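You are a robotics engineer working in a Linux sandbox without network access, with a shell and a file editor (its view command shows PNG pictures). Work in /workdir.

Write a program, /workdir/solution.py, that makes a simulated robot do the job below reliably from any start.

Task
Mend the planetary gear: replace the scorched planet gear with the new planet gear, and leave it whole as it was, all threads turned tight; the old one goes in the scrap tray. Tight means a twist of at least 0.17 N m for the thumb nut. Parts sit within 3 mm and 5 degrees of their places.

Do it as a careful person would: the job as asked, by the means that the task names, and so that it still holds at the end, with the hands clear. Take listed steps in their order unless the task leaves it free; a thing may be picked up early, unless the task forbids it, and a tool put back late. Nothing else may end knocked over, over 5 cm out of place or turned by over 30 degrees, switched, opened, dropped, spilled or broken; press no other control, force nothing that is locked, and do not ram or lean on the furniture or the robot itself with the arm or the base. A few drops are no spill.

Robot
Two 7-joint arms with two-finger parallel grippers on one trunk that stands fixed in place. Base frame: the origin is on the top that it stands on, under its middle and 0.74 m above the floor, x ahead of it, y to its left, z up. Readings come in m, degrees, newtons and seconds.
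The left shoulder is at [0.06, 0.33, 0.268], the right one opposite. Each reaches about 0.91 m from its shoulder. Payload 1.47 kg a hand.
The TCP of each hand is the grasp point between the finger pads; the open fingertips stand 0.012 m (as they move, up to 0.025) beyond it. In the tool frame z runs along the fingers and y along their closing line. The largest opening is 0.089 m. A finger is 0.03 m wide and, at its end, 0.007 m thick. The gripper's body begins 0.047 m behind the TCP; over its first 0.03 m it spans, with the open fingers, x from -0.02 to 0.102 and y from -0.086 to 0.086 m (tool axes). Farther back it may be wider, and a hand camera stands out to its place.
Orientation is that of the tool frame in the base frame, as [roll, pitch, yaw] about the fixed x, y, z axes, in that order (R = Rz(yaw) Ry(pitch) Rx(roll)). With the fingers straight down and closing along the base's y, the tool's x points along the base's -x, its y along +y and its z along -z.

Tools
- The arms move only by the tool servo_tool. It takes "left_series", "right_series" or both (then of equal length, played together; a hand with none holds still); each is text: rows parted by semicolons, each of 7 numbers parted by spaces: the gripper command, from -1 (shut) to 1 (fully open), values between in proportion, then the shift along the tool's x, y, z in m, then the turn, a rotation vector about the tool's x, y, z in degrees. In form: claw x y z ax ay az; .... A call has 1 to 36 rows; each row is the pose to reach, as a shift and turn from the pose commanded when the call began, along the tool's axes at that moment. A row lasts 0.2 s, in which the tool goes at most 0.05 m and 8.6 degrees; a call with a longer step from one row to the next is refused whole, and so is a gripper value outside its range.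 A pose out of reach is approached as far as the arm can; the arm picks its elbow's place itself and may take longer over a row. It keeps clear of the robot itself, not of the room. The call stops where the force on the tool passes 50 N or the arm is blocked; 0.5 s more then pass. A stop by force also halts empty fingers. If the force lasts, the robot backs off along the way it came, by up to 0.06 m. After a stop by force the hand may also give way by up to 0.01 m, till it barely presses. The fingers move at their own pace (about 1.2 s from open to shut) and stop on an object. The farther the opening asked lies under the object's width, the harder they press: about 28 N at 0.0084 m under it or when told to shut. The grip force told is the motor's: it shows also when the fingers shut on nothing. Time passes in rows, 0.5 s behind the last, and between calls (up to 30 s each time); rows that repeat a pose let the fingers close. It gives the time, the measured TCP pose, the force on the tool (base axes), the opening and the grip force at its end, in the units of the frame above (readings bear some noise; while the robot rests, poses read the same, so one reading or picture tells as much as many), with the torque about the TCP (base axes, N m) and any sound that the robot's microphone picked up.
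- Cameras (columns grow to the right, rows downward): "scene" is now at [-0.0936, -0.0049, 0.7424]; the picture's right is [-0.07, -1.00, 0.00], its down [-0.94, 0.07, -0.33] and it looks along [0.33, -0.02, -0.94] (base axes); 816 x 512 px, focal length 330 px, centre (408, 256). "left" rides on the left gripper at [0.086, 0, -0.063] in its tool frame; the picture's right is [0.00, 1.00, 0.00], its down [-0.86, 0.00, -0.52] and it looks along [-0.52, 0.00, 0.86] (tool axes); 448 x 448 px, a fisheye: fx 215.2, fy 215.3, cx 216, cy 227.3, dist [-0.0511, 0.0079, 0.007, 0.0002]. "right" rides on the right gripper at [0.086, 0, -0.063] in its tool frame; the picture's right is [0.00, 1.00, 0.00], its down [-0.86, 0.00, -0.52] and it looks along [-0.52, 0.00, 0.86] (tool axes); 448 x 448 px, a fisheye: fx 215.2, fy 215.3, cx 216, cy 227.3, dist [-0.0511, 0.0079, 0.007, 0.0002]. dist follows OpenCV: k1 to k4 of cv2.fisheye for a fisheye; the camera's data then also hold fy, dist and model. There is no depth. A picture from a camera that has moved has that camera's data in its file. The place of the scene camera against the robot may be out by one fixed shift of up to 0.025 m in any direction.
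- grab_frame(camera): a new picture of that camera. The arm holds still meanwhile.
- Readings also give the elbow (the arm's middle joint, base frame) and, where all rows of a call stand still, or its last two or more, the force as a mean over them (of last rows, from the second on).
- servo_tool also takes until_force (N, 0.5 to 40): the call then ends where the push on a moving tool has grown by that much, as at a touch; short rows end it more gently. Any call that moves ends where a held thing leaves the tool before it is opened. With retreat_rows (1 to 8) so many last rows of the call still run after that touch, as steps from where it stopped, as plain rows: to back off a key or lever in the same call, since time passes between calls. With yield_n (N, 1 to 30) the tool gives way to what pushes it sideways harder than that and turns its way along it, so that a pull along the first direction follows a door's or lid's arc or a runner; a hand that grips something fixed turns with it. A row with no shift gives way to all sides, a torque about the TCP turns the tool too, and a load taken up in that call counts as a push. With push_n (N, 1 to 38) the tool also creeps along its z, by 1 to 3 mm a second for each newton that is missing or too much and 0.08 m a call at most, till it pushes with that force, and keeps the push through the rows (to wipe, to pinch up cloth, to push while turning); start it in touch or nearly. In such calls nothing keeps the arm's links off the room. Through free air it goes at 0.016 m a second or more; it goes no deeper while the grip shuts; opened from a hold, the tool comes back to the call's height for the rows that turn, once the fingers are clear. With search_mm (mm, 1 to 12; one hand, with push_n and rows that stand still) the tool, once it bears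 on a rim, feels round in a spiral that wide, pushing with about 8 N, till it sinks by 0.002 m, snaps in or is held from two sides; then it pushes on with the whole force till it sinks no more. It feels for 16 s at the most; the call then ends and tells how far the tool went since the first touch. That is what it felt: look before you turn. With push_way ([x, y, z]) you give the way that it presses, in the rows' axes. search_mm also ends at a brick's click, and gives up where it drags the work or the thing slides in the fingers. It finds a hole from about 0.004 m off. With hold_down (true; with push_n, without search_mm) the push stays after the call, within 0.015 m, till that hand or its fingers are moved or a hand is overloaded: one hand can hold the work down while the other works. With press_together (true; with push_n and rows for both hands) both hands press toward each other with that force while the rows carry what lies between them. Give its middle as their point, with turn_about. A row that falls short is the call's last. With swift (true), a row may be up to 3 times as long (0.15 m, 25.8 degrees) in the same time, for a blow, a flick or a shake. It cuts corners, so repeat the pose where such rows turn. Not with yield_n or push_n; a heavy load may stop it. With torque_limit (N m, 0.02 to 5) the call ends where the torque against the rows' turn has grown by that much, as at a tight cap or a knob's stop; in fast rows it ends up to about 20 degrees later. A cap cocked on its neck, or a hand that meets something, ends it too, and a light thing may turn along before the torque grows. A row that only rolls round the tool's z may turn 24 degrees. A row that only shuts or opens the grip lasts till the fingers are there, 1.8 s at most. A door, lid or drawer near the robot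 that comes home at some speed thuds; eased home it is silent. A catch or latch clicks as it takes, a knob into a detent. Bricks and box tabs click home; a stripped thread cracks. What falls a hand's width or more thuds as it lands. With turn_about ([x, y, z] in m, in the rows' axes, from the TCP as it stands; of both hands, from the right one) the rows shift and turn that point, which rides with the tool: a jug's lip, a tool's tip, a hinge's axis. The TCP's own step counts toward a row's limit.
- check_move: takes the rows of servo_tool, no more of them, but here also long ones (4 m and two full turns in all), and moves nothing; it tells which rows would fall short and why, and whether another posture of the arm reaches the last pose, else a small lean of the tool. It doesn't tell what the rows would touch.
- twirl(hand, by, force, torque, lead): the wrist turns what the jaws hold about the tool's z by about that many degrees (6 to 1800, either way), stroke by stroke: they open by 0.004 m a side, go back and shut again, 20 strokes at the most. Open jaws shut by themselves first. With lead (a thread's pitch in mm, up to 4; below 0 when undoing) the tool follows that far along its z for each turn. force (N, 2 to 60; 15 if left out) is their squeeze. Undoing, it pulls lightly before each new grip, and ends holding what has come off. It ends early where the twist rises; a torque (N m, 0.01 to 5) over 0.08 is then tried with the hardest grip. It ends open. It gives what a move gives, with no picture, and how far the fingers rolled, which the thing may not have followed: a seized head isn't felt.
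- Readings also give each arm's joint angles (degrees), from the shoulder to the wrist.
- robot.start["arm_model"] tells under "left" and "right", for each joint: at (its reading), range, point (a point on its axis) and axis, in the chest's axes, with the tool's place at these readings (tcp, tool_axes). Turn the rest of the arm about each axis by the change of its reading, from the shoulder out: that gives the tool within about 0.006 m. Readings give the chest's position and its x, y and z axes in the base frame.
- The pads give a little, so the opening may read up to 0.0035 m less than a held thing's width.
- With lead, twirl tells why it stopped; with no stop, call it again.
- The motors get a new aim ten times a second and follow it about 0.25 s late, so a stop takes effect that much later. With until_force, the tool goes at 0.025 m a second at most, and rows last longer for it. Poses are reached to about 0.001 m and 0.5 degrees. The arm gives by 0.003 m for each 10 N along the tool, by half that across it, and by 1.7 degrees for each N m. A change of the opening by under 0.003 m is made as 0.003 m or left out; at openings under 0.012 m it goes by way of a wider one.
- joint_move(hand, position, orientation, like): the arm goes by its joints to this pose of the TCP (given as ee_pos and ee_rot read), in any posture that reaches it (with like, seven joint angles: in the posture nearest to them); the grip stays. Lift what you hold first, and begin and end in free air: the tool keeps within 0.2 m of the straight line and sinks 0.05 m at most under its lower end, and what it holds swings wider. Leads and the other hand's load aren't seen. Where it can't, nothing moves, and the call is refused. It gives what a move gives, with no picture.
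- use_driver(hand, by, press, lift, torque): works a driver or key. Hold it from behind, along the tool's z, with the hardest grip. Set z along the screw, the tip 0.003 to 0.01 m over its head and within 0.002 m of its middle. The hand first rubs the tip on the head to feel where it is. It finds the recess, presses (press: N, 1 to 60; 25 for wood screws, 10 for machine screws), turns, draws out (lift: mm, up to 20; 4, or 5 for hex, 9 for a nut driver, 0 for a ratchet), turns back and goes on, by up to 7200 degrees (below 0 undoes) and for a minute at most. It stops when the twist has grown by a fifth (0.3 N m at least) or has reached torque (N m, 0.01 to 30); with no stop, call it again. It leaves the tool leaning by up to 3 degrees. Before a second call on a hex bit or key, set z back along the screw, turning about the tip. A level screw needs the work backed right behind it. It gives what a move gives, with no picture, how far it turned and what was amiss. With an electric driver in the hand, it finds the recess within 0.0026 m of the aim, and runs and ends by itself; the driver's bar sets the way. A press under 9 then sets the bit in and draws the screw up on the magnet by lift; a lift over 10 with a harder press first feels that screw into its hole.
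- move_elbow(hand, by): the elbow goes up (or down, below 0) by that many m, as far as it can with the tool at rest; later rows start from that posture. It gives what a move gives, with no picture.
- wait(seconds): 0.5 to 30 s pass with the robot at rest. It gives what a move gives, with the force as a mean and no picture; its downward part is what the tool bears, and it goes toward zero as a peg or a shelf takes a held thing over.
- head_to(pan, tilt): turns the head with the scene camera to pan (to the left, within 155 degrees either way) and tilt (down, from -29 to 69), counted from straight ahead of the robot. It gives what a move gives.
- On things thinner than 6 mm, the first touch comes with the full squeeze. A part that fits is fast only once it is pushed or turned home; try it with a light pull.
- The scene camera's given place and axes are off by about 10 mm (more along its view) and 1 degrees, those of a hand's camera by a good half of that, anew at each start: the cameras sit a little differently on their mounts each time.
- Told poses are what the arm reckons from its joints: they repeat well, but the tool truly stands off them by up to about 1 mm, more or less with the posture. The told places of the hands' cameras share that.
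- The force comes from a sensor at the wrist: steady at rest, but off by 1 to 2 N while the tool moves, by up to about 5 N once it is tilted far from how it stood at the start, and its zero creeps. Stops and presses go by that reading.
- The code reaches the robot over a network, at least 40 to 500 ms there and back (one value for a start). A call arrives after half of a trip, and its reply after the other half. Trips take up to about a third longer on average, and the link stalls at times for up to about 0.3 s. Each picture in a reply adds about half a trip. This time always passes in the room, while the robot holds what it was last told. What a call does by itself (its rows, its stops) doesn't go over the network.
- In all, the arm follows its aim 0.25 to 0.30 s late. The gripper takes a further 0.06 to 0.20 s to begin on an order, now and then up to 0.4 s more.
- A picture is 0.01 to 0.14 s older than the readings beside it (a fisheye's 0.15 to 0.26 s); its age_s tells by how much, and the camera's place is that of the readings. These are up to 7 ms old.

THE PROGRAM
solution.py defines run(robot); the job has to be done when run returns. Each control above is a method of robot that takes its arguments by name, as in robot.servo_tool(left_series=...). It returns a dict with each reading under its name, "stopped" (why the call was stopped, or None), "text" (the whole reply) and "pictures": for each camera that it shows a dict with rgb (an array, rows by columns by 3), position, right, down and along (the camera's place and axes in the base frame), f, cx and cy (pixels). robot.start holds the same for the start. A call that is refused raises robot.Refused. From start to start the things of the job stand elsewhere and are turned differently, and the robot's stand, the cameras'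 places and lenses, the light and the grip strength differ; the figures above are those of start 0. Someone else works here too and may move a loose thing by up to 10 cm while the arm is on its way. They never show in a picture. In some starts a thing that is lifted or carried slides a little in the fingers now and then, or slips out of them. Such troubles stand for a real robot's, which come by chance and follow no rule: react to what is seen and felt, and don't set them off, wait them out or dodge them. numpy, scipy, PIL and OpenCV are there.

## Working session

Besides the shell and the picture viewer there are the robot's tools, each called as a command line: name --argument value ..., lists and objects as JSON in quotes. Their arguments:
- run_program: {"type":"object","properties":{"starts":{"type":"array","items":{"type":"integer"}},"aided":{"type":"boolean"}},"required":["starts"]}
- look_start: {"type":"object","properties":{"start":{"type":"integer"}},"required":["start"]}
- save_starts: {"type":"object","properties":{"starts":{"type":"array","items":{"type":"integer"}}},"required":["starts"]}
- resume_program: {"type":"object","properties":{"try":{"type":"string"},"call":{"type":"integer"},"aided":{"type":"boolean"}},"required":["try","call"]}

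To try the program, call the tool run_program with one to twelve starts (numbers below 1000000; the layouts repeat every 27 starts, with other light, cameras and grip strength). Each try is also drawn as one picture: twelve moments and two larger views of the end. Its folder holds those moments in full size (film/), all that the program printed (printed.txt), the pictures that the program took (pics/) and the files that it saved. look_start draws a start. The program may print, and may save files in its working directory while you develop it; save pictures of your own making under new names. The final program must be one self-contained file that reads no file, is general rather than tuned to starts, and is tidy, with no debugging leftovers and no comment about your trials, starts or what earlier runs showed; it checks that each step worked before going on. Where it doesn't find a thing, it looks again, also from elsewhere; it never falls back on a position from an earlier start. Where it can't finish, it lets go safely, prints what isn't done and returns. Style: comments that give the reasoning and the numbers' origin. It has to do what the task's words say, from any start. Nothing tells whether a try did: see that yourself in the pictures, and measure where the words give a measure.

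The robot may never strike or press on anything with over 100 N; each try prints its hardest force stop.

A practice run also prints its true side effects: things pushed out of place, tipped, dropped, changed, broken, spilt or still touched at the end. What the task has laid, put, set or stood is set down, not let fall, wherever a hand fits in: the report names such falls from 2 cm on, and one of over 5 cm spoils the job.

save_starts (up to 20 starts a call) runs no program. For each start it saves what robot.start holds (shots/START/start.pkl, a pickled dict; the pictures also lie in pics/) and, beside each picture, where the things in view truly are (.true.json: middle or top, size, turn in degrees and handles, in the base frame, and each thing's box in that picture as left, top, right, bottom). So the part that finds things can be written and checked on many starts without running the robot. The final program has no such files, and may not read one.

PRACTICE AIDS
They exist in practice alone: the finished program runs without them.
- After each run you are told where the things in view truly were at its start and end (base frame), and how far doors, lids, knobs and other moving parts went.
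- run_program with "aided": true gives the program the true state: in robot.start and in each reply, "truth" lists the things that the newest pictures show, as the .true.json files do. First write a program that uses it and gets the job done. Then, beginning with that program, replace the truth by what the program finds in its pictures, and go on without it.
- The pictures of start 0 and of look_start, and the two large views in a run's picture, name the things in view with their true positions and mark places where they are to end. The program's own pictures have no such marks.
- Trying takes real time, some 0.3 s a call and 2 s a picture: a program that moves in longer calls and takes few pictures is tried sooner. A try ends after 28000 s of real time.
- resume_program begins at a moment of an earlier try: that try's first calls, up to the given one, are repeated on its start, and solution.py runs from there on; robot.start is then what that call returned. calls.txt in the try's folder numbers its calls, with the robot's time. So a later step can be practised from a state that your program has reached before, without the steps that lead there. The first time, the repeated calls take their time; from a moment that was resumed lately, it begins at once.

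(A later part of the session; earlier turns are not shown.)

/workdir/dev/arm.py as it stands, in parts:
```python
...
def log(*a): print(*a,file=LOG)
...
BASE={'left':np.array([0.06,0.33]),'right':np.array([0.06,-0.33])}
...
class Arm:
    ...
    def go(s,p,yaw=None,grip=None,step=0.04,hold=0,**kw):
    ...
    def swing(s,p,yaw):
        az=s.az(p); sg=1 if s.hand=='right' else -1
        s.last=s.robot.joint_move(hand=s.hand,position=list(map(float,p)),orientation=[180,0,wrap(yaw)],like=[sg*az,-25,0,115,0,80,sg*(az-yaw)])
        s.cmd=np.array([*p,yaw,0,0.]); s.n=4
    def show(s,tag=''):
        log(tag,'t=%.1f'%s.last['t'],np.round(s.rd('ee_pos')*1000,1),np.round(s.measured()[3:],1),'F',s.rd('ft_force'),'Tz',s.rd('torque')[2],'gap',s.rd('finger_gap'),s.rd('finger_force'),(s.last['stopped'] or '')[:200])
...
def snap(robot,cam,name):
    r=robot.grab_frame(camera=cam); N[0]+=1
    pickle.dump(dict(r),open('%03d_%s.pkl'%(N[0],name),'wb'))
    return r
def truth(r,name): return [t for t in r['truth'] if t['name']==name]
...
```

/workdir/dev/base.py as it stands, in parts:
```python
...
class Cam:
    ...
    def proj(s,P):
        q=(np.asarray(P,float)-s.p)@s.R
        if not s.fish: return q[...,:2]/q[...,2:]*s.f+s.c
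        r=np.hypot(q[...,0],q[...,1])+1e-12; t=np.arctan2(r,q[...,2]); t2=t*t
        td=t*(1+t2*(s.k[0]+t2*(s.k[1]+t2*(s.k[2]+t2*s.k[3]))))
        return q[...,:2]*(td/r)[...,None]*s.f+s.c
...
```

View /tmp/m.png

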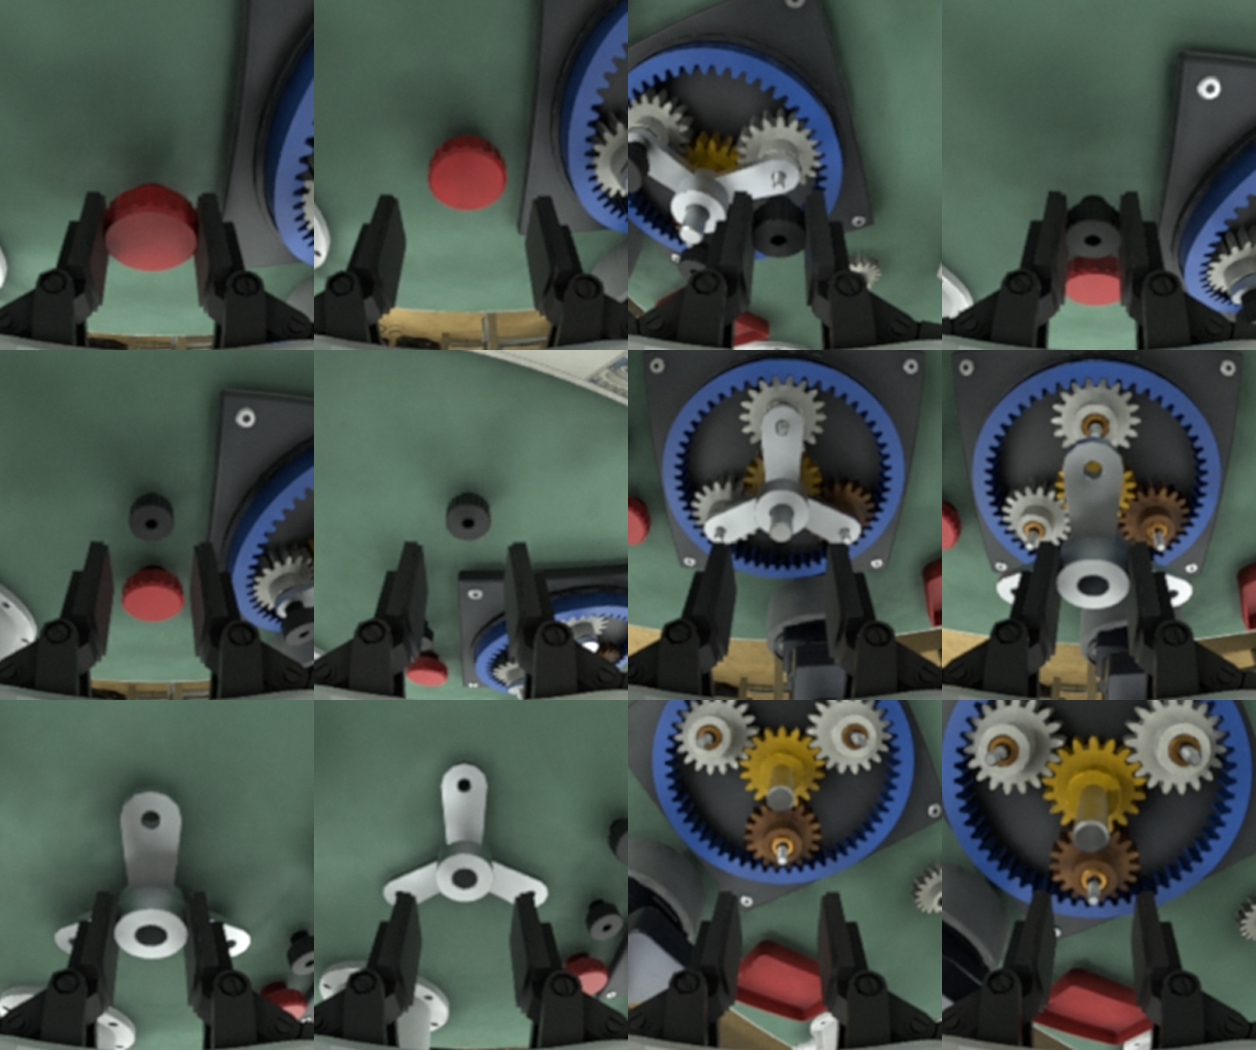

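```bash
cd /workdir; cat dev/reachshow.py | head -30; python - <<'E'
import pickle,cv2,json,numpy as np,sys
sys.path.insert(0,'dev')
from base import *
ims=[]
for s in range(27):
    st=pickle.load(open(f'shots/{s}/start.pkl','rb'))
    out=[]
    for k in ('scene','left','right'):
        p=st['pictures'][k]; c=Cam(p); im=p['rgb'].astype(float)
        g=np.mgrid[0.0:0.32:0.01,-0.25:0.25:0.01].reshape(2,-1).T
        uv=c.proj(np.c_[g,np.zeros(len(g))]).round().astype(int)
        ok=(uv>=0).all(1)&(uv[:,0]<im.shape[1])&(uv[:,1]<im.shape[0])
        px=im[uv[ok,1],uv[ok,0]]
        gr=(px[:,1]>px[:,0]*1.12)&(px[:,1]>px[:,2]*1.0)&(px[:,1]>40)
        hp=im[...,1]-cv2.GaussianBlur(im[...,1],(0,0),2)
        n=np.median(np.abs(hp[uv[ok,1],uv[ok,0]][gr]))*1.48 if gr.any() else 0
        out.append('%s %.2f n%.1f'%(np.median(px[gr],0).astype(int) if gr.any() else None,gr.mean(),n))
    print(s,' | '.join(out), st['pictures']['left']['f'],st['pictures']['left']['cx'])
E
```

```text
import pickle,sys,numpy as np,re,collections
for d in sys.argv[1:]:
    res=pickle.load(open(d+'/reach.pkl','rb')); print(open(d+'/log.txt').read())
    ys=sorted({k[1] for k in res},reverse=True)
    print('     '+' '.join('%7.2f'%y for y in ys))
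    for x in sorted({k[0] for k in res},reverse=True):
        print('%.2f '%x+' '.join(''.join(' ' if (x,y,a) not in res else '#' if 'every row' in res[x,y,a] else ('r' if re.search(r'short: row [34]',res[x,y,a]) else '.') for a in range(-135,136,45)) for y in ys))
    print(collections.Counter(re.sub(r'[-\d.]+','N',v.split('(',1)[-1].split(';')[0]) for v in res.values()).most_common(8))
0 [ 80 103  88] 0.68 n1.5 | [ 86 110  94] 0.43 n1.5 | [ 83 111  95] 0.56 n1.1 215.2 216.0
1 [ 73 113 112] 0.47 n1.4 | [102 131 117] 0.34 n2.7 | [ 91 118 105] 0.60 n1.1 215.2 216.0
2 [ 85 111  94] 0.73 n2.2 | [107 141 125] 0.49 n1.8 | [ 95 124 104] 0.63 n0.9 215.2 216.0
3 [124 152 125] 0.70 n1.3 | [137 159 129] 0.58 n1.4 | [118 151 123] 0.60 n1.0 215.2 216.0
4 [62 85 74] 0.64 n1.8 | [65 89 77] 0.56 n1.5 | [69 92 81] 0.43 n2.3 215.2 216.0
5 [ 93 116 100] 0.66 n1.2 | [78 99 84] 0.57 n1.7 | [ 92 113  95] 0.33 n1.1 215.2 216.0
6 [ 76 101  87] 0.70 n1.7 | [ 86 111  93] 0.49 n2.2 | [ 78 103  85] 0.59 n1.5 215.2 216.0
7 [ 87 109  93] 0.68 n1.4 | [ 94 116  96] 0.55 n1.9 | [ 86 113  96] 0.56 n1.1 215.2 216.0
8 [72 94 82] 0.58 n2.0 | [77 99 84] 0.51 n1.6 | [115 140 121] 0.05 n4.4 215.2 216.0
9 [ 81 105  87] 0.67 n2.0 | [ 96 120 103] 0.60 n2.6 | [ 95 120 100] 0.60 n1.7 215.2 216.0
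10 [ 83 102  88] 0.66 n1.3 | [ 89 116 101] 0.44 n2.7 | [ 83 111  97] 0.59 n1.1 215.2 216.0
11 [65 82 69] 0.70 n1.0 | [77 95 77] 0.58 n2.3 | [68 86 71] 0.60 n2.3 215.2 216.0
12 [ 90 109  95] 0.64 n1.6 | [110 141 126] 0.54 n1.3 | [108 144 131] 0.44 n2.0 215.2 216.0
13 [ 91 119 102] 0.65 n2.6 | [ 87 118 103] 0.47 n1.4 | [101 126 108] 0.65 n1.8 215.2 216.0
14 [ 97 111  85] 0.68 n1.0 | [103 120  94] 0.40 n1.3 | [108 132 104] 0.64 n1.7 215.2 216.0
15 [59 76 63] 0.64 n1.9 | [65 85 73] 0.62 n1.0 | [75 96 81] 0.37 n1.3 215.2 216.0
16 [67 87 70] 0.53 n1.7 | [65 82 67] 0.48 n2.4 | [ 84 109  90] 0.05 n3.3 215.2 216.0
17 [55 72 60] 0.64 n1.8 | [70 94 80] 0.62 n2.2 | [55 74 63] 0.53 n0.9 215.2 216.0
18 [74 93 79] 0.69 n2.2 | [67 90 76] 0.46 n2.3 | [72 97 83] 0.53 n1.6 215.2 216.0
19 [68 89 75] 0.65 n1.0 | [ 84 107  91] 0.48 n1.1 | [72 96 82] 0.49 n1.7 215.2 216.0
20 [ 87 111  91] 0.65 n1.0 | [105 128 104] 0.65 n1.4 | [ 97 123 103] 0.64 n1.2 215.2 216.0
21 [70 85 68] 0.63 n1.2 | [68 83 70] 0.54 n1.3 | [ 82 102  85] 0.57 n1.1 215.2 216.0
22 [72 90 75] 0.61 n1.7 | [72 89 74] 0.44 n1.2 | [80 98 80] 0.55 n2.1 215.2 216.0
23 [ 79 101  82] 0.64 n1.4 | [ 90 115  96] 0.61 n2.2 | [ 88 113  95] 0.48 n2.2 215.2 216.0
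24 [ 75 100  90] 0.69 n1.1 | [ 93 128 115] 0.44 n1.3 | [ 91 119 105] 0.58 n1.8 215.2 216.0
25 [ 78 100  82] 0.70 n1.7 | [ 81 105  91] 0.41 n2.4 | [100 121 101] 0.57 n1.0 215.2 216.0
26 [77 90 70] 0.65 n1.0 | [ 89 108  86] 0.60 n1.2 | [ 79 100  82] 0.60 n2.0 215.2 216.0
```

```bash
cd /workdir; cat > dev/v0.py <<'E'
import math, pickle, glob
import numpy as np, cv2
from scipy.spatial.transform import Rotation as Rot
from scipy.optimize import least_squares
def unit(a):
    a=np.radians(a); return np.stack([np.cos(a),np.sin(a)],-1)
class View:
    def __init__(s,pic,mount=np.zeros(6)):
        s.pic=pic; s.rgb=pic['rgb'].astype(np.float32)
        R=np.array([pic['right'],pic['down'],pic['along']],float).T
        s.p=np.array(pic['position'],float)+R@mount[:3]; s.R=R@Rot.from_rotvec(mount[3:6]).as_matrix()
        s.fish=pic.get('model')=='fisheye'; s.f=np.array([pic['f'],pic.get('fy',pic['f'])]); s.c=np.array([pic['cx'],pic['cy']]); s.k=np.array(pic.get('dist',[0,0,0,0]),float)
        if len(mount)>6: s.f=s.f*(1+mount[6]); s.c=s.c+mount[7:9]; s.k[0]+=mount[9]
    def proj(s,P):
        q=(np.asarray(P,float)-s.p)@s.R
        if not s.fish: return q[...,:2]/q[...,2:]*s.f+s.c
        r=np.hypot(q[...,0],q[...,1])+1e-12; t=np.arctan2(r,q[...,2]); t2=t*t
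        td=t*(1+t2*(s.k[0]+t2*(s.k[1]+t2*(s.k[2]+t2*s.k[3]))))
        return q[...,:2]*(td/r)[...,None]*s.f+s.c
    def sample(s,xy,z):
        uv=s.proj(np.concatenate([xy,np.broadcast_to(z,xy.shape[:-1])[...,None]],-1)).astype(np.float32)
        return cv2.remap(s.rgb,uv[...,0],uv[...,1],cv2.INTER_CUBIC)
    def ortho(s,c,z,half,res):
        t=np.arange(-round(half/res),round(half/res)+1)*res
        xy=np.stack(np.meshgrid(c[0]-t,c[1]-t,indexing='ij'),-1)
        return s.sample(xy,z),xy
def load(f):
    r=pickle.load(open(glob.glob(f+'*.pkl')[0],'rb')); return list(r['pictures'].values())[0],r['truth']
def T(tr,name): return [t for t in tr if t['name']==name]
def save(ims,cols,out='/tmp/m.png',gain=1):
    ims=[np.clip(i*gain,0,255).astype(np.uint8) for i in ims]; ims=[i if i.ndim==3 else np.dstack([i]*3) for i in ims]
    H=max(i.shape[0] for i in ims);W=max(i.shape[1] for i in ims)
    ims=[np.pad(i,((0,H-i.shape[0]+1),(0,W-i.shape[1]+1),(0,0))) for i in ims]
    while len(ims)%cols: ims.append(np.zeros_like(ims[0]))
    cv2.imwrite(out,np.vstack([np.hstack(ims[i:i+cols]) for i in range(0,len(ims),cols)])[...,::-1])
E
python - <<'E'
import sys; sys.path.insert(0,'dev')
from v0 import *
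ims=[]
for s in (19,6,4,12):
    for n in ('002','003','004','005'):
        p,tr=load(f'runs/012_start{s}/{n}'); c=T(tr,'ring gear')[0]['centre']
        ims.append(View(p).ortho(c,0.01,0.11,0.0007)[0])
save(ims,4)
E
```

```text
(no output)
```

View /tmp/m.png

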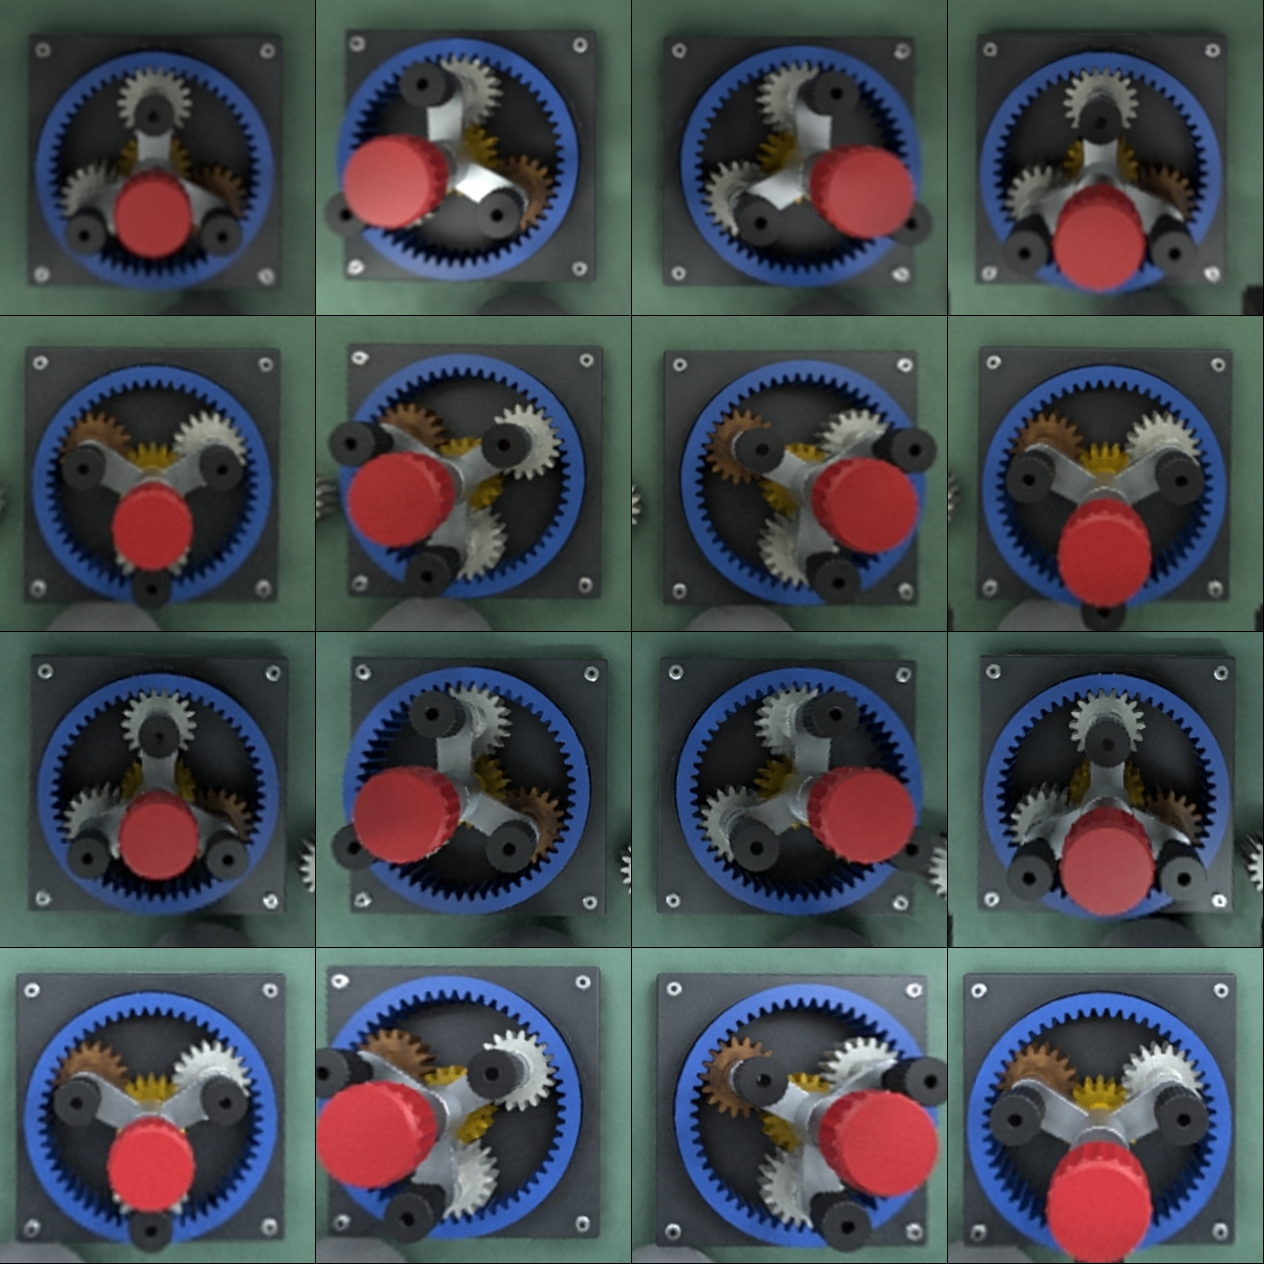

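```bash
cd /workdir; cat > dev/cal0.py <<'E'
import sys; sys.path.insert(0,'dev')
from v0 import *
from scipy.ndimage import gaussian_filter1d, gaussian_filter
from base import Cam
def blue(im): return im[...,2]-im[...,0]
def rim(v,c,z,r,signal,reach,n=180,smooth=0.0005):
    res=0.0002; t=r+np.arange(-round((reach+0.002)/res),round((reach+0.002)/res)+1)*res
    u=unit(np.arange(n)*360/n)
    prof=signal(v.sample(c+u[:,None]*t[None,:,None],z))
    g=-gaussian_filter1d(prof,smooth/res,axis=1,order=1)
    i=g[:,10:-10].argmax(1)+10; k=np.arange(n)
    a,b,d=g[k,i-1],g[k,i],g[k,i+1]
    rr=t[i]+res*np.clip(0.5*(a-d)/(a-2*b+d-1e-9),-1,1)
    return c+u*rr[:,None],b
def fitc(P,c,r):
    o=least_squares(lambda x:np.linalg.norm(P-x[:2],axis=1)-x[2],[*c,r],loss='cauchy',f_scale=0.0003,x_scale=1e-3)
    return o.x,o.fun
def findring(v,c):
    im,xy=v.ortho(c,0.03,0.11,0.001); r=np.hypot(*np.mgrid[-86:87,-86:87])
    a=((r>72)&(r<78)).astype('f'); b=((r>80)&(r<86)).astype('f')
    s=cv2.filter2D(blue(im),-1,a/a.sum()-b/b.sum()); i=np.unravel_index(s.argmax(),s.shape); return xy[i]
def bore(v,c,z,reach=0.003,r=0.0027):
    res=0.0002
    im,xy=v.ortho(c,z,reach+0.009,res); g=np.log(im.mean(-1).clip(0)+15)
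    rr=np.hypot(*np.mgrid[-40:41,-40:41])*res
    k=np.clip((rr-r)/0.0012,-1,1)*np.clip((0.0065-rr)/0.001,0,1); k=np.where(k>0,k/k[k>0].sum(),k/-k[k<0].sum()).astype('f')
    s=cv2.filter2D(g,-1,k)[45:-45,45:-45]; i,j=np.unravel_index(s[1:-1,1:-1].argmax(),s[1:-1,1:-1].shape); i+=1;j+=1
    f=lambda a,b,c:np.clip(0.5*(a-c)/(a-2*b+c-1e-12),-1,1)
    return xy[i+45,j+45]-res*np.array([f(*s[i-1:i+2,j]),f(*s[i,j-1:j+2])]),s[i,j]
def onz(v,uv,z):
    c=Cam(v.pic); c.p=v.p;c.R=v.R;c.f=v.f;c.c=v.c;c.k=v.k; return c.onz(uv,z)[...,:2]
def px(v,P,z): return v.proj(np.concatenate([P,np.full(P.shape[:-1]+(1,),z)],-1))
if __name__=='__main__':
  for s in (19,6,4,12):
    pics=[load(f'runs/012_start{s}/{n}') for n in ('002','003','004','005')]
    ct=np.array(T(pics[0][1],'ring gear')[0]['centre'][:2]); gy=T(pics[0][1],'ring gear')[0]['yaw']
    for lens in (0,1):
        x=np.zeros(15); x[10:12]=ct; x[12]=0.0787; x[13]=gy; x[14]=0.067
        for it in range(3):
            E=[];B=[]
            for p,_ in pics:
                v=View(p,x[:10]); c=findring(v,ct) if it==0 else x[10:12]
                P,w=rim(v,c,0.03,0.0787,blue,0.004 if it==0 else 0.002); ok=w>0.5*np.median(w)
                E.append(px(v,P[ok],0.03)); b=[]
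                if it:
                    for k in range(3):
                        q,sc=bore(v,c+0.045*unit(x[13]+120*k),x[14])
                        if sc>0.15: b.append((k,px(v,q,x[14])))
                B.append(b)
            def f(x,split=False):
                e=[];bb=[]
                for (p,_),uv,b in zip(pics,E,B):
                    v=View(p,x[:10]); e.append(np.linalg.norm(onz(v,uv,0.03)-x[10:12],axis=1)-x[12])
                    for k,q in b: bb.append(onz(v,q,x[14])-x[10:12]-0.045*unit(x[13]+120*k))
                if split: return e,bb
                return np.concatenate(e+[3*np.ravel(bb),x[:3]*0.02,x[3:6]*0.01,x[6:10]*np.array([1e-3,1e-5,1e-5,1e-3])*(1 if lens else 1e4),[(x[13]-gy)*1e-5,(x[14]-0.067)*0.01]])*1000
            x=least_squares(f,x,loss='soft_l1',f_scale=0.2,x_scale='jac').x
        e,bb=f(x,True)
        print(s,lens,'shift',(x[:3]*1e3).round(2),'rot',np.degrees(x[3:6]).round(2),'lens',x[6:10].round(4),'c',((x[10:12]-ct)*1e3).round(2),'R %.2f az %.2f zn %.2f'%(x[12]*1e3,x[13]-gy,x[14]*1e3),'edge',[round(1.48e3*np.median(abs(a)),2) for a in e],'bores',len(bb),(1e3*np.linalg.norm(bb,axis=1)).round(2))
E
python dev/cal0.py
```

```text
19 0 shift [19.76  3.21 -9.75] rot [ 0.27 -5.57  8.26] lens [0. 0. 0. 0.] c [-0.54  0.59] R 79.91 az -9.96 zn 67.96 edge [np.float64(0.51), np.float64(0.26), np.float64(0.31), np.float64(0.41)] bores 12 [0.22 0.21 0.57 0.22 0.46 0.77 0.43 0.47 0.43 0.99 0.05 0.28]
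19 1 shift [ 18.64  10.1  -21.95] rot [ 3.69 -1.01  0.98] lens [  5.8076  70.4865 169.4204  -0.5525] c [-0.24  1.13] R 57.99 az 2.48 zn -14.43 edge [np.float64(0.82), np.float64(nan), np.float64(nan), np.float64(nan)] bores 8 [5.62 0.09 3.81 2.57 0.07 4.63 1.67 1.2 ]
6 0 shift [-76.39  40.22  18.72] rot [  0.59  32.19 -52.35] lens [ 0.  0. -0.  0.] c [-0.44 -1.17] R 78.42 az -2.64 zn 67.76 edge [np.float64(0.29), np.float64(0.22), np.float64(0.26), np.float64(0.32)] bores 7 [1.09 1.18 4.08 1.19 0.06 2.3  2.9 ]
6 1 shift [-11.55   6.12  13.17] rot [-9.94  6.68 -7.7 ] lens [ 0.1776  5.5173 56.9636  0.1267] c [55.74  8.92] R 66.85 az 6.53 zn 207.50 edge [np.float64(1.37), np.float64(1.24), np.float64(1.52), np.float64(1.42)] bores 3 [2.42 0.84 2.73]
4 0 shift [-0.46  3.21 -3.48] rot [-0.02  0.14  0.18] lens [-0.  0.  0. -0.] c [ 1.   -0.92] R 79.35 az -0.76 zn 67.53 edge [np.float64(0.24), np.float64(0.23), np.float64(0.21), np.float64(0.26)] bores 12 [0.51 0.27 0.29 0.18 0.31 0.19 0.36 0.49 0.41 0.16 0.06 0.27]
4 1 shift [-0.78  2.54 -3.62] rot [-7.68  0.47 -0.03] lens [9.70000e-03 7.82500e-01 3.01324e+01 6.99000e-02] c [ 1.03 -0.99] R 79.72 az -0.39 zn 63.99 edge [np.float64(0.11), np.float64(0.06), np.float64(0.07), np.float64(0.09)] bores 12 [0.25 0.11 0.55 0.16 0.42 0.03 0.4  0.35 0.39 0.45 0.28 0.18]
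12 0 shift [ -0.92 -34.94 175.53] rot [1.86 0.32 0.42] lens [-0.     -0.0001 -0.0001 -0.0008] c [4.76 2.13] R 78.61 az 7.77 zn 63.50 edge [np.float64(1.8), np.float64(0.91), np.float64(2.73), np.float64(1.35)] bores 1 [0.]
12 1 shift [ -7.47  14.57 -23.93] rot [ 6.74  4.1  -7.38] lens [ -0.0414   8.1709 -11.5065   1.6511] c [-4.06 -6.36] R 76.50 az 7.81 zn 70.52 edge [np.float64(1.93), np.float64(1.19), np.float64(1.04), np.float64(1.45)] bores 8 [2.59 8.14 0.03 0.06 2.95 0.37 8.48 6.85]
numpy/_core/fromnumeric.py:3860: RuntimeWarning: Mean of empty slice.
  return _methods._mean(a, axis=axis, dtype=dtype,
numpy/_core/_methods.py:144: RuntimeWarning: invalid value encountered in scalar divide
  ret = ret.dtype.type(ret / rcount)
```

```bash
cd /workdir; cat > /tmp/t.py <<'E'
import sys; sys.path.insert(0,'dev')
from cal0 import *
import matplotlib; matplotlib.use('Agg'); import matplotlib.pyplot as plt
fig,ax=plt.subplots(4,4,figsize=(13,8))
for i,s in enumerate((19,6,4,12)):
    for j,n in enumerate(('002','003','004','005')):
        p,tr=load(f'runs/012_start{s}/{n}'); ct=np.array(T(tr,'ring gear')[0]['centre'][:2])
        v=View(p); c=findring(v,ct)
        for it in range(2):
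            P,w=rim(v,c,0.03,0.0787,blue,0.005); ok=w>0.5*np.median(w)
            x,f=fitc(P[ok],c,0.0787); c=x[:2]
        ax[i,j].plot(np.arange(180)[ok]*2,f*1e3,'.'); ax[i,j].set_ylim(-1.5,1.5); ax[i,j].set_title('%d %s %s'%(s,n,((x-[*ct,0])*1e3).round(1)),fontsize=9)
plt.tight_layout(); plt.savefig('/tmp/m.png',dpi=85)
E
python /tmp/t.py
```

```text
Traceback (most recent call last):
  File "/tmp/t.py", line 3, in <module>
    import matplotlib; matplotlib.use('Agg'); import matplotlib.pyplot as plt
    ^^^^^^^^^^^^^^^^^
ModuleNotFoundError: No module named 'matplotlib'
```

View /tmp/m.png

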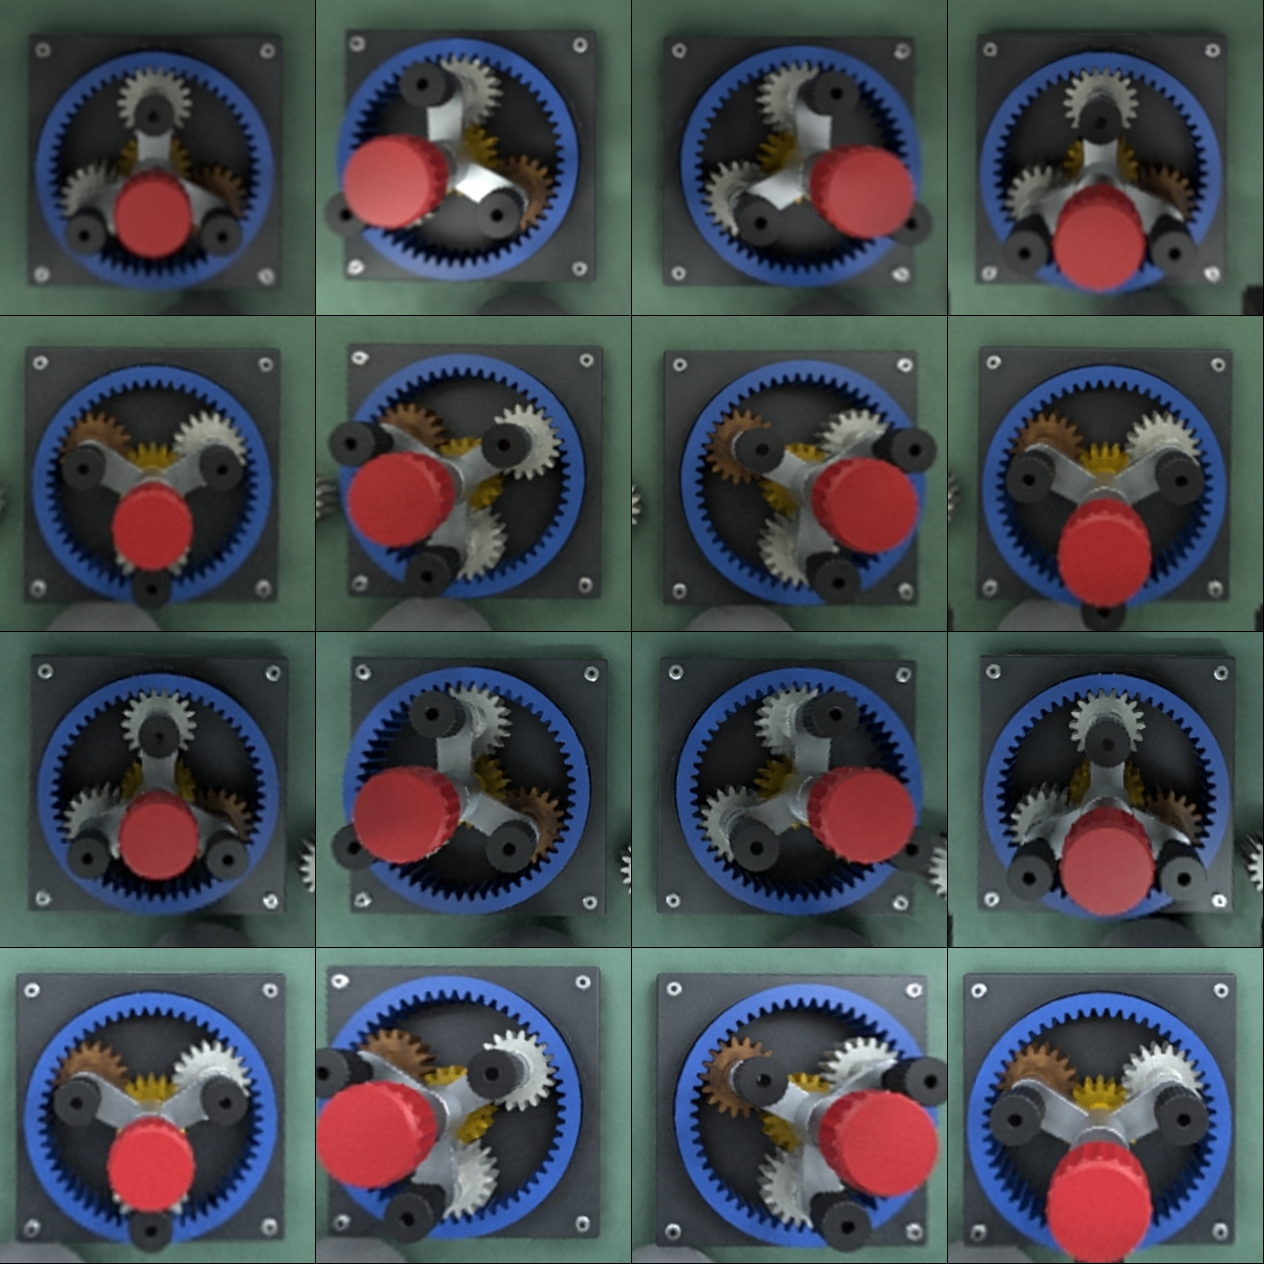

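```bash
cd /workdir; cat >> dev/v0.py <<'E'
def plot(x,y,xl,yl,title='',W=300,H=150):
    im=np.full((H,W,3),255,np.uint8); cv2.line(im,(0,int(H*yl[1]/(yl[1]-yl[0]))),(W,int(H*yl[1]/(yl[1]-yl[0]))),(200,200,200))
    for a,b in zip(x,y): cv2.circle(im,(int((a-xl[0])/(xl[1]-xl[0])*W),int((yl[1]-b)/(yl[1]-yl[0])*H)),1,(0,0,200),-1)
    cv2.putText(im,title,(2,12),0,0.4,(0,0,0)); return im
E
cat > /tmp/t.py <<'E'
import sys; sys.path.insert(0,'dev')
from cal0 import *
ims=[]
for i,s in enumerate((19,6,4,12)):
    for j,n in enumerate(('002','003','004','005')):
        p,tr=load(f'runs/012_start{s}/{n}'); ct=np.array(T(tr,'ring gear')[0]['centre'][:2])
        v=View(p); c=findring(v,ct)
        for it in range(2):
            P,w=rim(v,c,0.03,0.0787,blue,0.005); ok=w>0.5*np.median(w)
            x,f=fitc(P[ok],c,0.0787); c=x[:2]
        ims.append(plot(np.arange(180)[ok]*2,f*1e3,(0,360),(-1.5,1.5),'%d %s %s'%(s,n,((x-[*ct,0])*1e3).round(1))))
save(ims,4)
E
python /tmp/t.py
```

```text
(no output)
```

View /tmp/m.png

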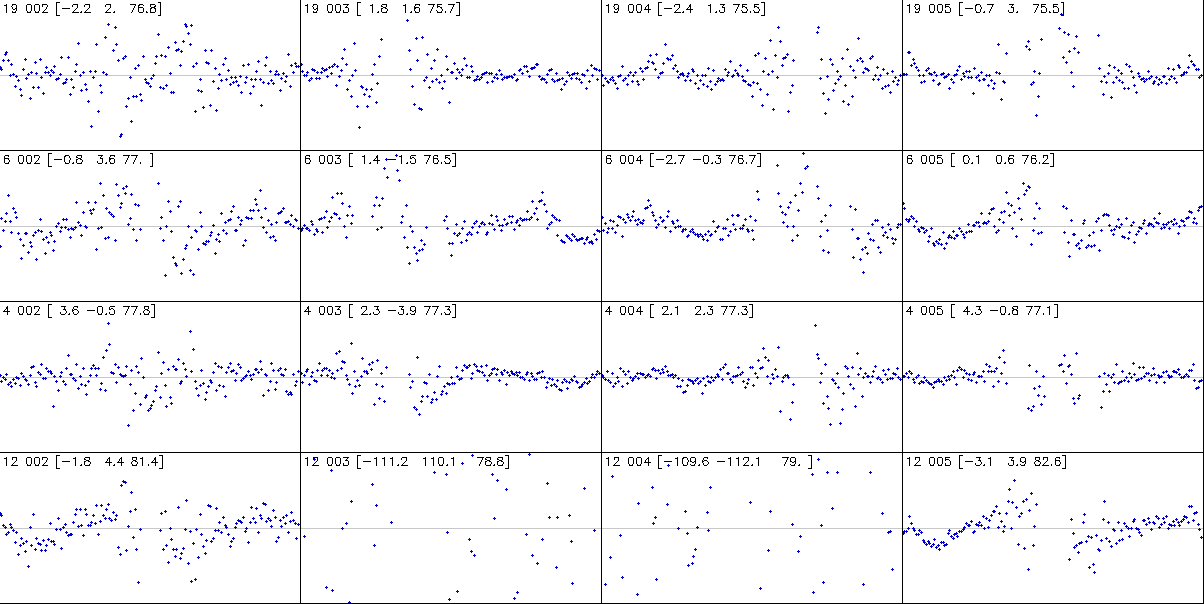

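```bash
cd /workdir; cat > dev/cal1.py <<'E'
import sys; sys.path.insert(0,'dev')
from cal0 import *
np.set_printoptions(linewidth=200,suppress=True)
def findring(v,c):
    im,xy=v.ortho(c,0.03,0.12,0.001); r=np.hypot(*np.mgrid[-95:96,-95:96]); best=(-1,)
    for R in (74,77,80,83):
        a=((r>R-6)&(r<R)).astype('f'); b=((r>R+2)&(r<R+8)).astype('f')
        s=cv2.filter2D(blue(im),-1,a/a.sum()-b/b.sum())[100:-100,100:-100]; i=np.unravel_index(s.argmax(),s.shape)
        best=max(best,(s[i],R,i))
    return xy[100:,100:][best[2]],best[1]/1000
SET={19:(2,3,4,5,6,9,10,13,14,17,18,21,22,25,26,27,28),6:(2,3,4,5,6,9,10,13,14,17,18),4:(2,3,4,5,6,9,10,13,14,17,18),12:(2,3,4,5,6,9,10,13,14,17,18)}
def calib(pics,ct,lens,sig=blue):
    x=np.zeros(13); x[10:12]=ct; x[12]=0.0787
    for it in range(3):
        E=[]
        for p,_ in pics:
            v=View(p,x[:10]); c,R=findring(v,ct) if it==0 else (x[10:12],x[12])
            P,w=rim(v,c,0.03,R,sig,0.003 if it==0 else 0.0015); ok=(w>0.5*np.percentile(w,70))&(((v.p[:2]-P)*(P-c)).sum(1)<0)
            E.append(px(v,P[ok],0.03))
        def f(x,split=False):
            e=[]
            for (p,_),uv in zip(pics,E):
                v=View(p,x[:10]); P=onz(v,uv,0.03); e.append(P if split else (np.linalg.norm(P-x[10:12],axis=1)-x[12])/0.0003)
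            if split: return e
            return np.concatenate(e+[x[:3]/0.006,x[3:6]/0.01,x[6:10]/np.array([0.01,2,2,0.01])*(1 if lens else 1e3)])
        x=least_squares(f,x,loss='soft_l1',x_scale='jac').x
    return x,f(x,True)
if __name__=='__main__':
  for s in (19,6,4,12):
    pics=[load(f'runs/012_start{s}/%03d'%n) for n in SET[s]]
    ct=np.array(T(pics[0][1],'ring gear')[0]['centre'][:2])
    for lens in (0,1):
        x,E=calib(pics,ct,lens)
        print(s,lens,'shift',(x[:3]*1e3).round(2),'rot',np.degrees(x[3:6]).round(2),'lens',x[6:10].round(4),'c',((x[10:12]-ct)*1e3).round(2),'R %.2f'%(x[12]*1e3))
        F=[fitc(P,x[10:12],x[12]) for P in E]
        print((np.array([f[0]-x[10:13] for f in F]).T*1e3).round(2)); print(np.array([1.48e3*np.median(abs(f[1])) for f in F]).round(2))
E
python dev/cal1.py
```

```text
19 0 shift [  2.54   0.91 -10.66] rot [ 0.15 -0.03 -0.25] lens [ 0.      0.0001  0.     -0.    ] c [-0.39  0.49] R 79.75
[[ 0.14  0.33  0.08 -0.03 -0.32  0.5  -0.56 -0.32  0.69 -0.5  -0.1   0.24 -0.28  0.25 -0.09 -0.28  0.11]
 [-0.56 -0.02  0.35  0.34  0.87 -0.71 -0.23 -0.19 -0.19  0.55  0.35  0.05  0.19  0.02 -0.43 -0.5  -0.27]
 [ 0.1   0.13 -0.12 -0.04  0.01  0.01 -0.05  0.11  0.31  0.22 -0.09  0.05 -0.01  0.05 -0.27  0.24 -0.13]]
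[0.29 0.18 0.21 0.2  0.17 0.24 0.21 0.14 0.19 0.28 0.14 0.2  0.17 0.15 0.09 0.12 0.16]
19 1 shift [  3.38   0.82 -13.2 ] rot [-0.41  1.47 -0.24] lens [0.011  6.3384 1.9004 0.0023] c [-0.38  0.52] R 79.83
[[-0.23  0.33  0.07 -0.01 -0.21  0.66 -0.22 -0.29  0.68 -0.56 -0.12  0.27 -0.18  0.16 -0.02 -0.25  0.  ]
 [-0.44 -0.08  0.27  0.31  0.79 -0.73  0.05 -0.14  0.01  0.41  0.42 -0.02  0.09  0.03 -0.36 -0.43 -0.28]
 [-0.11  0.09 -0.13 -0.09 -0.02 -0.25  0.01  0.12  0.14  0.26 -0.02  0.05  0.    0.03 -0.09  0.34 -0.15]]
[0.36 0.19 0.21 0.2  0.2  0.31 0.22 0.16 0.2  0.3  0.11 0.19 0.16 0.17 0.1  0.11 0.15]
6 0 shift [-2.31 -0.1  -5.4 ] rot [-0.19  1.25 -0.37] lens [-0.  0.  0. -0.] c [-0.91 -1.14] R 78.77
[[ 0.19  0.17  0.15  0.51  0.24 -0.64 -0.35  0.51 -0.44 -0.15  0.36]
 [ 1.53 -0.78 -0.32 -0.5  -0.1  -0.32 -0.01  0.23  0.15  0.26 -0.3 ]
 [-0.11 -0.06  0.19 -0.29  0.03 -0.51  0.31  0.12 -0.07  0.03  0.25]]
[0.22 0.21 0.21 0.18 0.2  0.24 0.22 0.23 0.21 0.2  0.27]
6 1 shift [-2.05  0.56 -1.88] rot [-1.35  1.6  -0.33] lens [-0.01    1.475   4.8398 -0.0111] c [-0.96 -1.12] R 78.39
[[ 0.39  0.2   0.16  0.46  0.18 -0.54 -0.23  0.57 -0.52 -0.16  0.31]
 [ 1.59 -0.73 -0.39 -0.5  -0.11 -0.4   0.01  0.31  0.21  0.24 -0.45]
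 [ 0.12 -0.12  0.15 -0.32 -0.05 -0.28  0.21  0.13 -0.1   0.11  0.26]]
[0.27 0.19 0.24 0.21 0.22 0.35 0.13 0.26 0.17 0.14 0.27]
4 0 shift [-2.29  3.06 -2.5 ] rot [-0.02  0.72 -0.4 ] lens [0. 0. 0. 0.] c [ 1.13 -1.05] R 79.01
[[-0.12 -0.1   0.05 -0.17 -0.52  0.72  0.7  -0.13  0.16  0.21 -0.1 ]
 [-0.09  0.08  0.21  0.11  0.32 -0.21  0.11 -0.5   0.47  0.91 -0.06]
 [-0.05  0.06 -0.05 -0.17 -0.3   0.32 -0.31  0.15 -0.04  0.49  0.02]]
[0.23 0.15 0.2  0.15 0.1  0.22 0.19 0.15 0.34 0.22 0.11]
4 1 shift [-2.17  3.18 -4.02] rot [-0.37  1.25 -0.39] lens [0.0009 2.0664 1.3919 0.0094] c [ 1.15 -1.07] R 79.36
[[-0.08 -0.1   0.06 -0.16 -0.52  0.62  0.74 -0.14  0.16  0.21 -0.17]
 [-0.05  0.01  0.22  0.09  0.3  -0.16  0.19 -0.45  0.42  0.95 -0.11]
 [-0.14  0.07  0.01 -0.13 -0.24  0.28 -0.31  0.06 -0.01  0.53  0.02]]
[0.24 0.19 0.22 0.14 0.1  0.17 0.22 0.21 0.24 0.21 0.16]
12 0 shift [-0.13 -4.81  5.85] rot [-0.21  0.73  0.03] lens [ 0.  0.  0. -0.] c [0.72 1.07] R 78.94
[[ 0.31  0.2   0.05  0.37  0.09 -0.06 -0.27 -0.19 -0.09 -0.4   0.09]
 [ 0.01  1.05 -0.05  0.09  0.07 -0.75  0.16 -0.36 -0.34  0.12 -0.06]
 [-0.04  0.07  0.01  0.12  0.01 -0.31  0.12  0.1   0.09 -0.39  0.37]]
[0.23 0.11 0.13 0.14 0.08 0.12 0.09 0.21 0.1  0.13 0.18]
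12 1 shift [-0.23 -4.87  7.22] rot [-0.19  0.77  0.04] lens [ 0.0029  0.0581 -0.2315 -0.0139] c [0.67 1.09] R 78.42
[[-0.01  0.25  0.04  0.36  0.1  -0.03 -0.21 -0.05 -0.14 -0.33  0.18]
 [-0.01  1.1  -0.15  0.08  0.07 -0.76  0.07 -0.55 -0.27  0.14  0.09]
 [ 0.04 -0.01 -0.06  0.04 -0.09 -0.2   0.25 -0.02  0.16 -0.29  0.27]]
[0.22 0.11 0.13 0.12 0.09 0.15 0.11 0.19 0.17 0.14 0.18]
```

```bash
cd /workdir; cat dev/arm.py > solution.py; cat >> solution.py <<'E'

def run(robot):
    s=robot.start
    c=np.array(truth(s,'ring gear')[0]['centre'][:2]); gy=truth(s,'ring gear')[0]['yaw']
    arms={h:Arm(robot,h) for h in ('left','right')}
    for h,sg in (('left',1),('right',-1)):
        a=arms[h]; a.go([*a.cmd[:2],0.37]); a.swing([*(BASE[h]+0.58*unit(sg*75)),0.38],sg*75-sg*150)
    a.last=robot.head_to(pan=0,tilt=69)
    r=snap(robot,'scene','scene')
    spare=[t for t in truth(r,'planet gear') if t['centre'][2]<0.02][0]; sp=np.array(spare['centre'][:2])
    A=arms['right' if sp[1]>c[1] else 'left']; H=A.hand
    A.last=r if False else a.last
    A.swing([c[0]+0.05,c[1],0.36],0)
    for d,z,yaw in (((0,0),0.25,0),((0,0),0.135,0),((0,0),0.135,-70),((0,0),0.135,70),((0.04,0),0.135,70),((0.04,0),0.135,0),((0.04,0),0.135,-70),((0,0.04),0.135,-70),((0,0.04),0.135,0),((0,0.04),0.135,70),((0,-0.04),0.135,70),((0,-0.04),0.135,0),((0,-0.04),0.135,-70),((-0.03,0),0.135,0),((-0.03,0),0.18,0),((0,0),0.135,0),((0,0),0.11,0)):
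        A.go([*(c+d),z],yaw); A.show('at'); snap(robot,H,'first'); A.last=robot.wait(seconds=1); A.show('later'); snap(robot,H,'later')
    A.go([*c,0.135],0)
    yaw=0 if sp[0]<0.2 else (90 if sp[1]>0 else -90)
    if sp[0]<0.1: yaw=30*np.sign(sp[1])
    for z,dy in ((0.135,0),(0.08,0),(0.08,30),(0.08,-30),(0.06,0)):
        A.go([*sp,z],yaw+dy); A.last=robot.wait(seconds=1); A.show('spare'); snap(robot,H,'spare')
E
```

```text
(no output)
```

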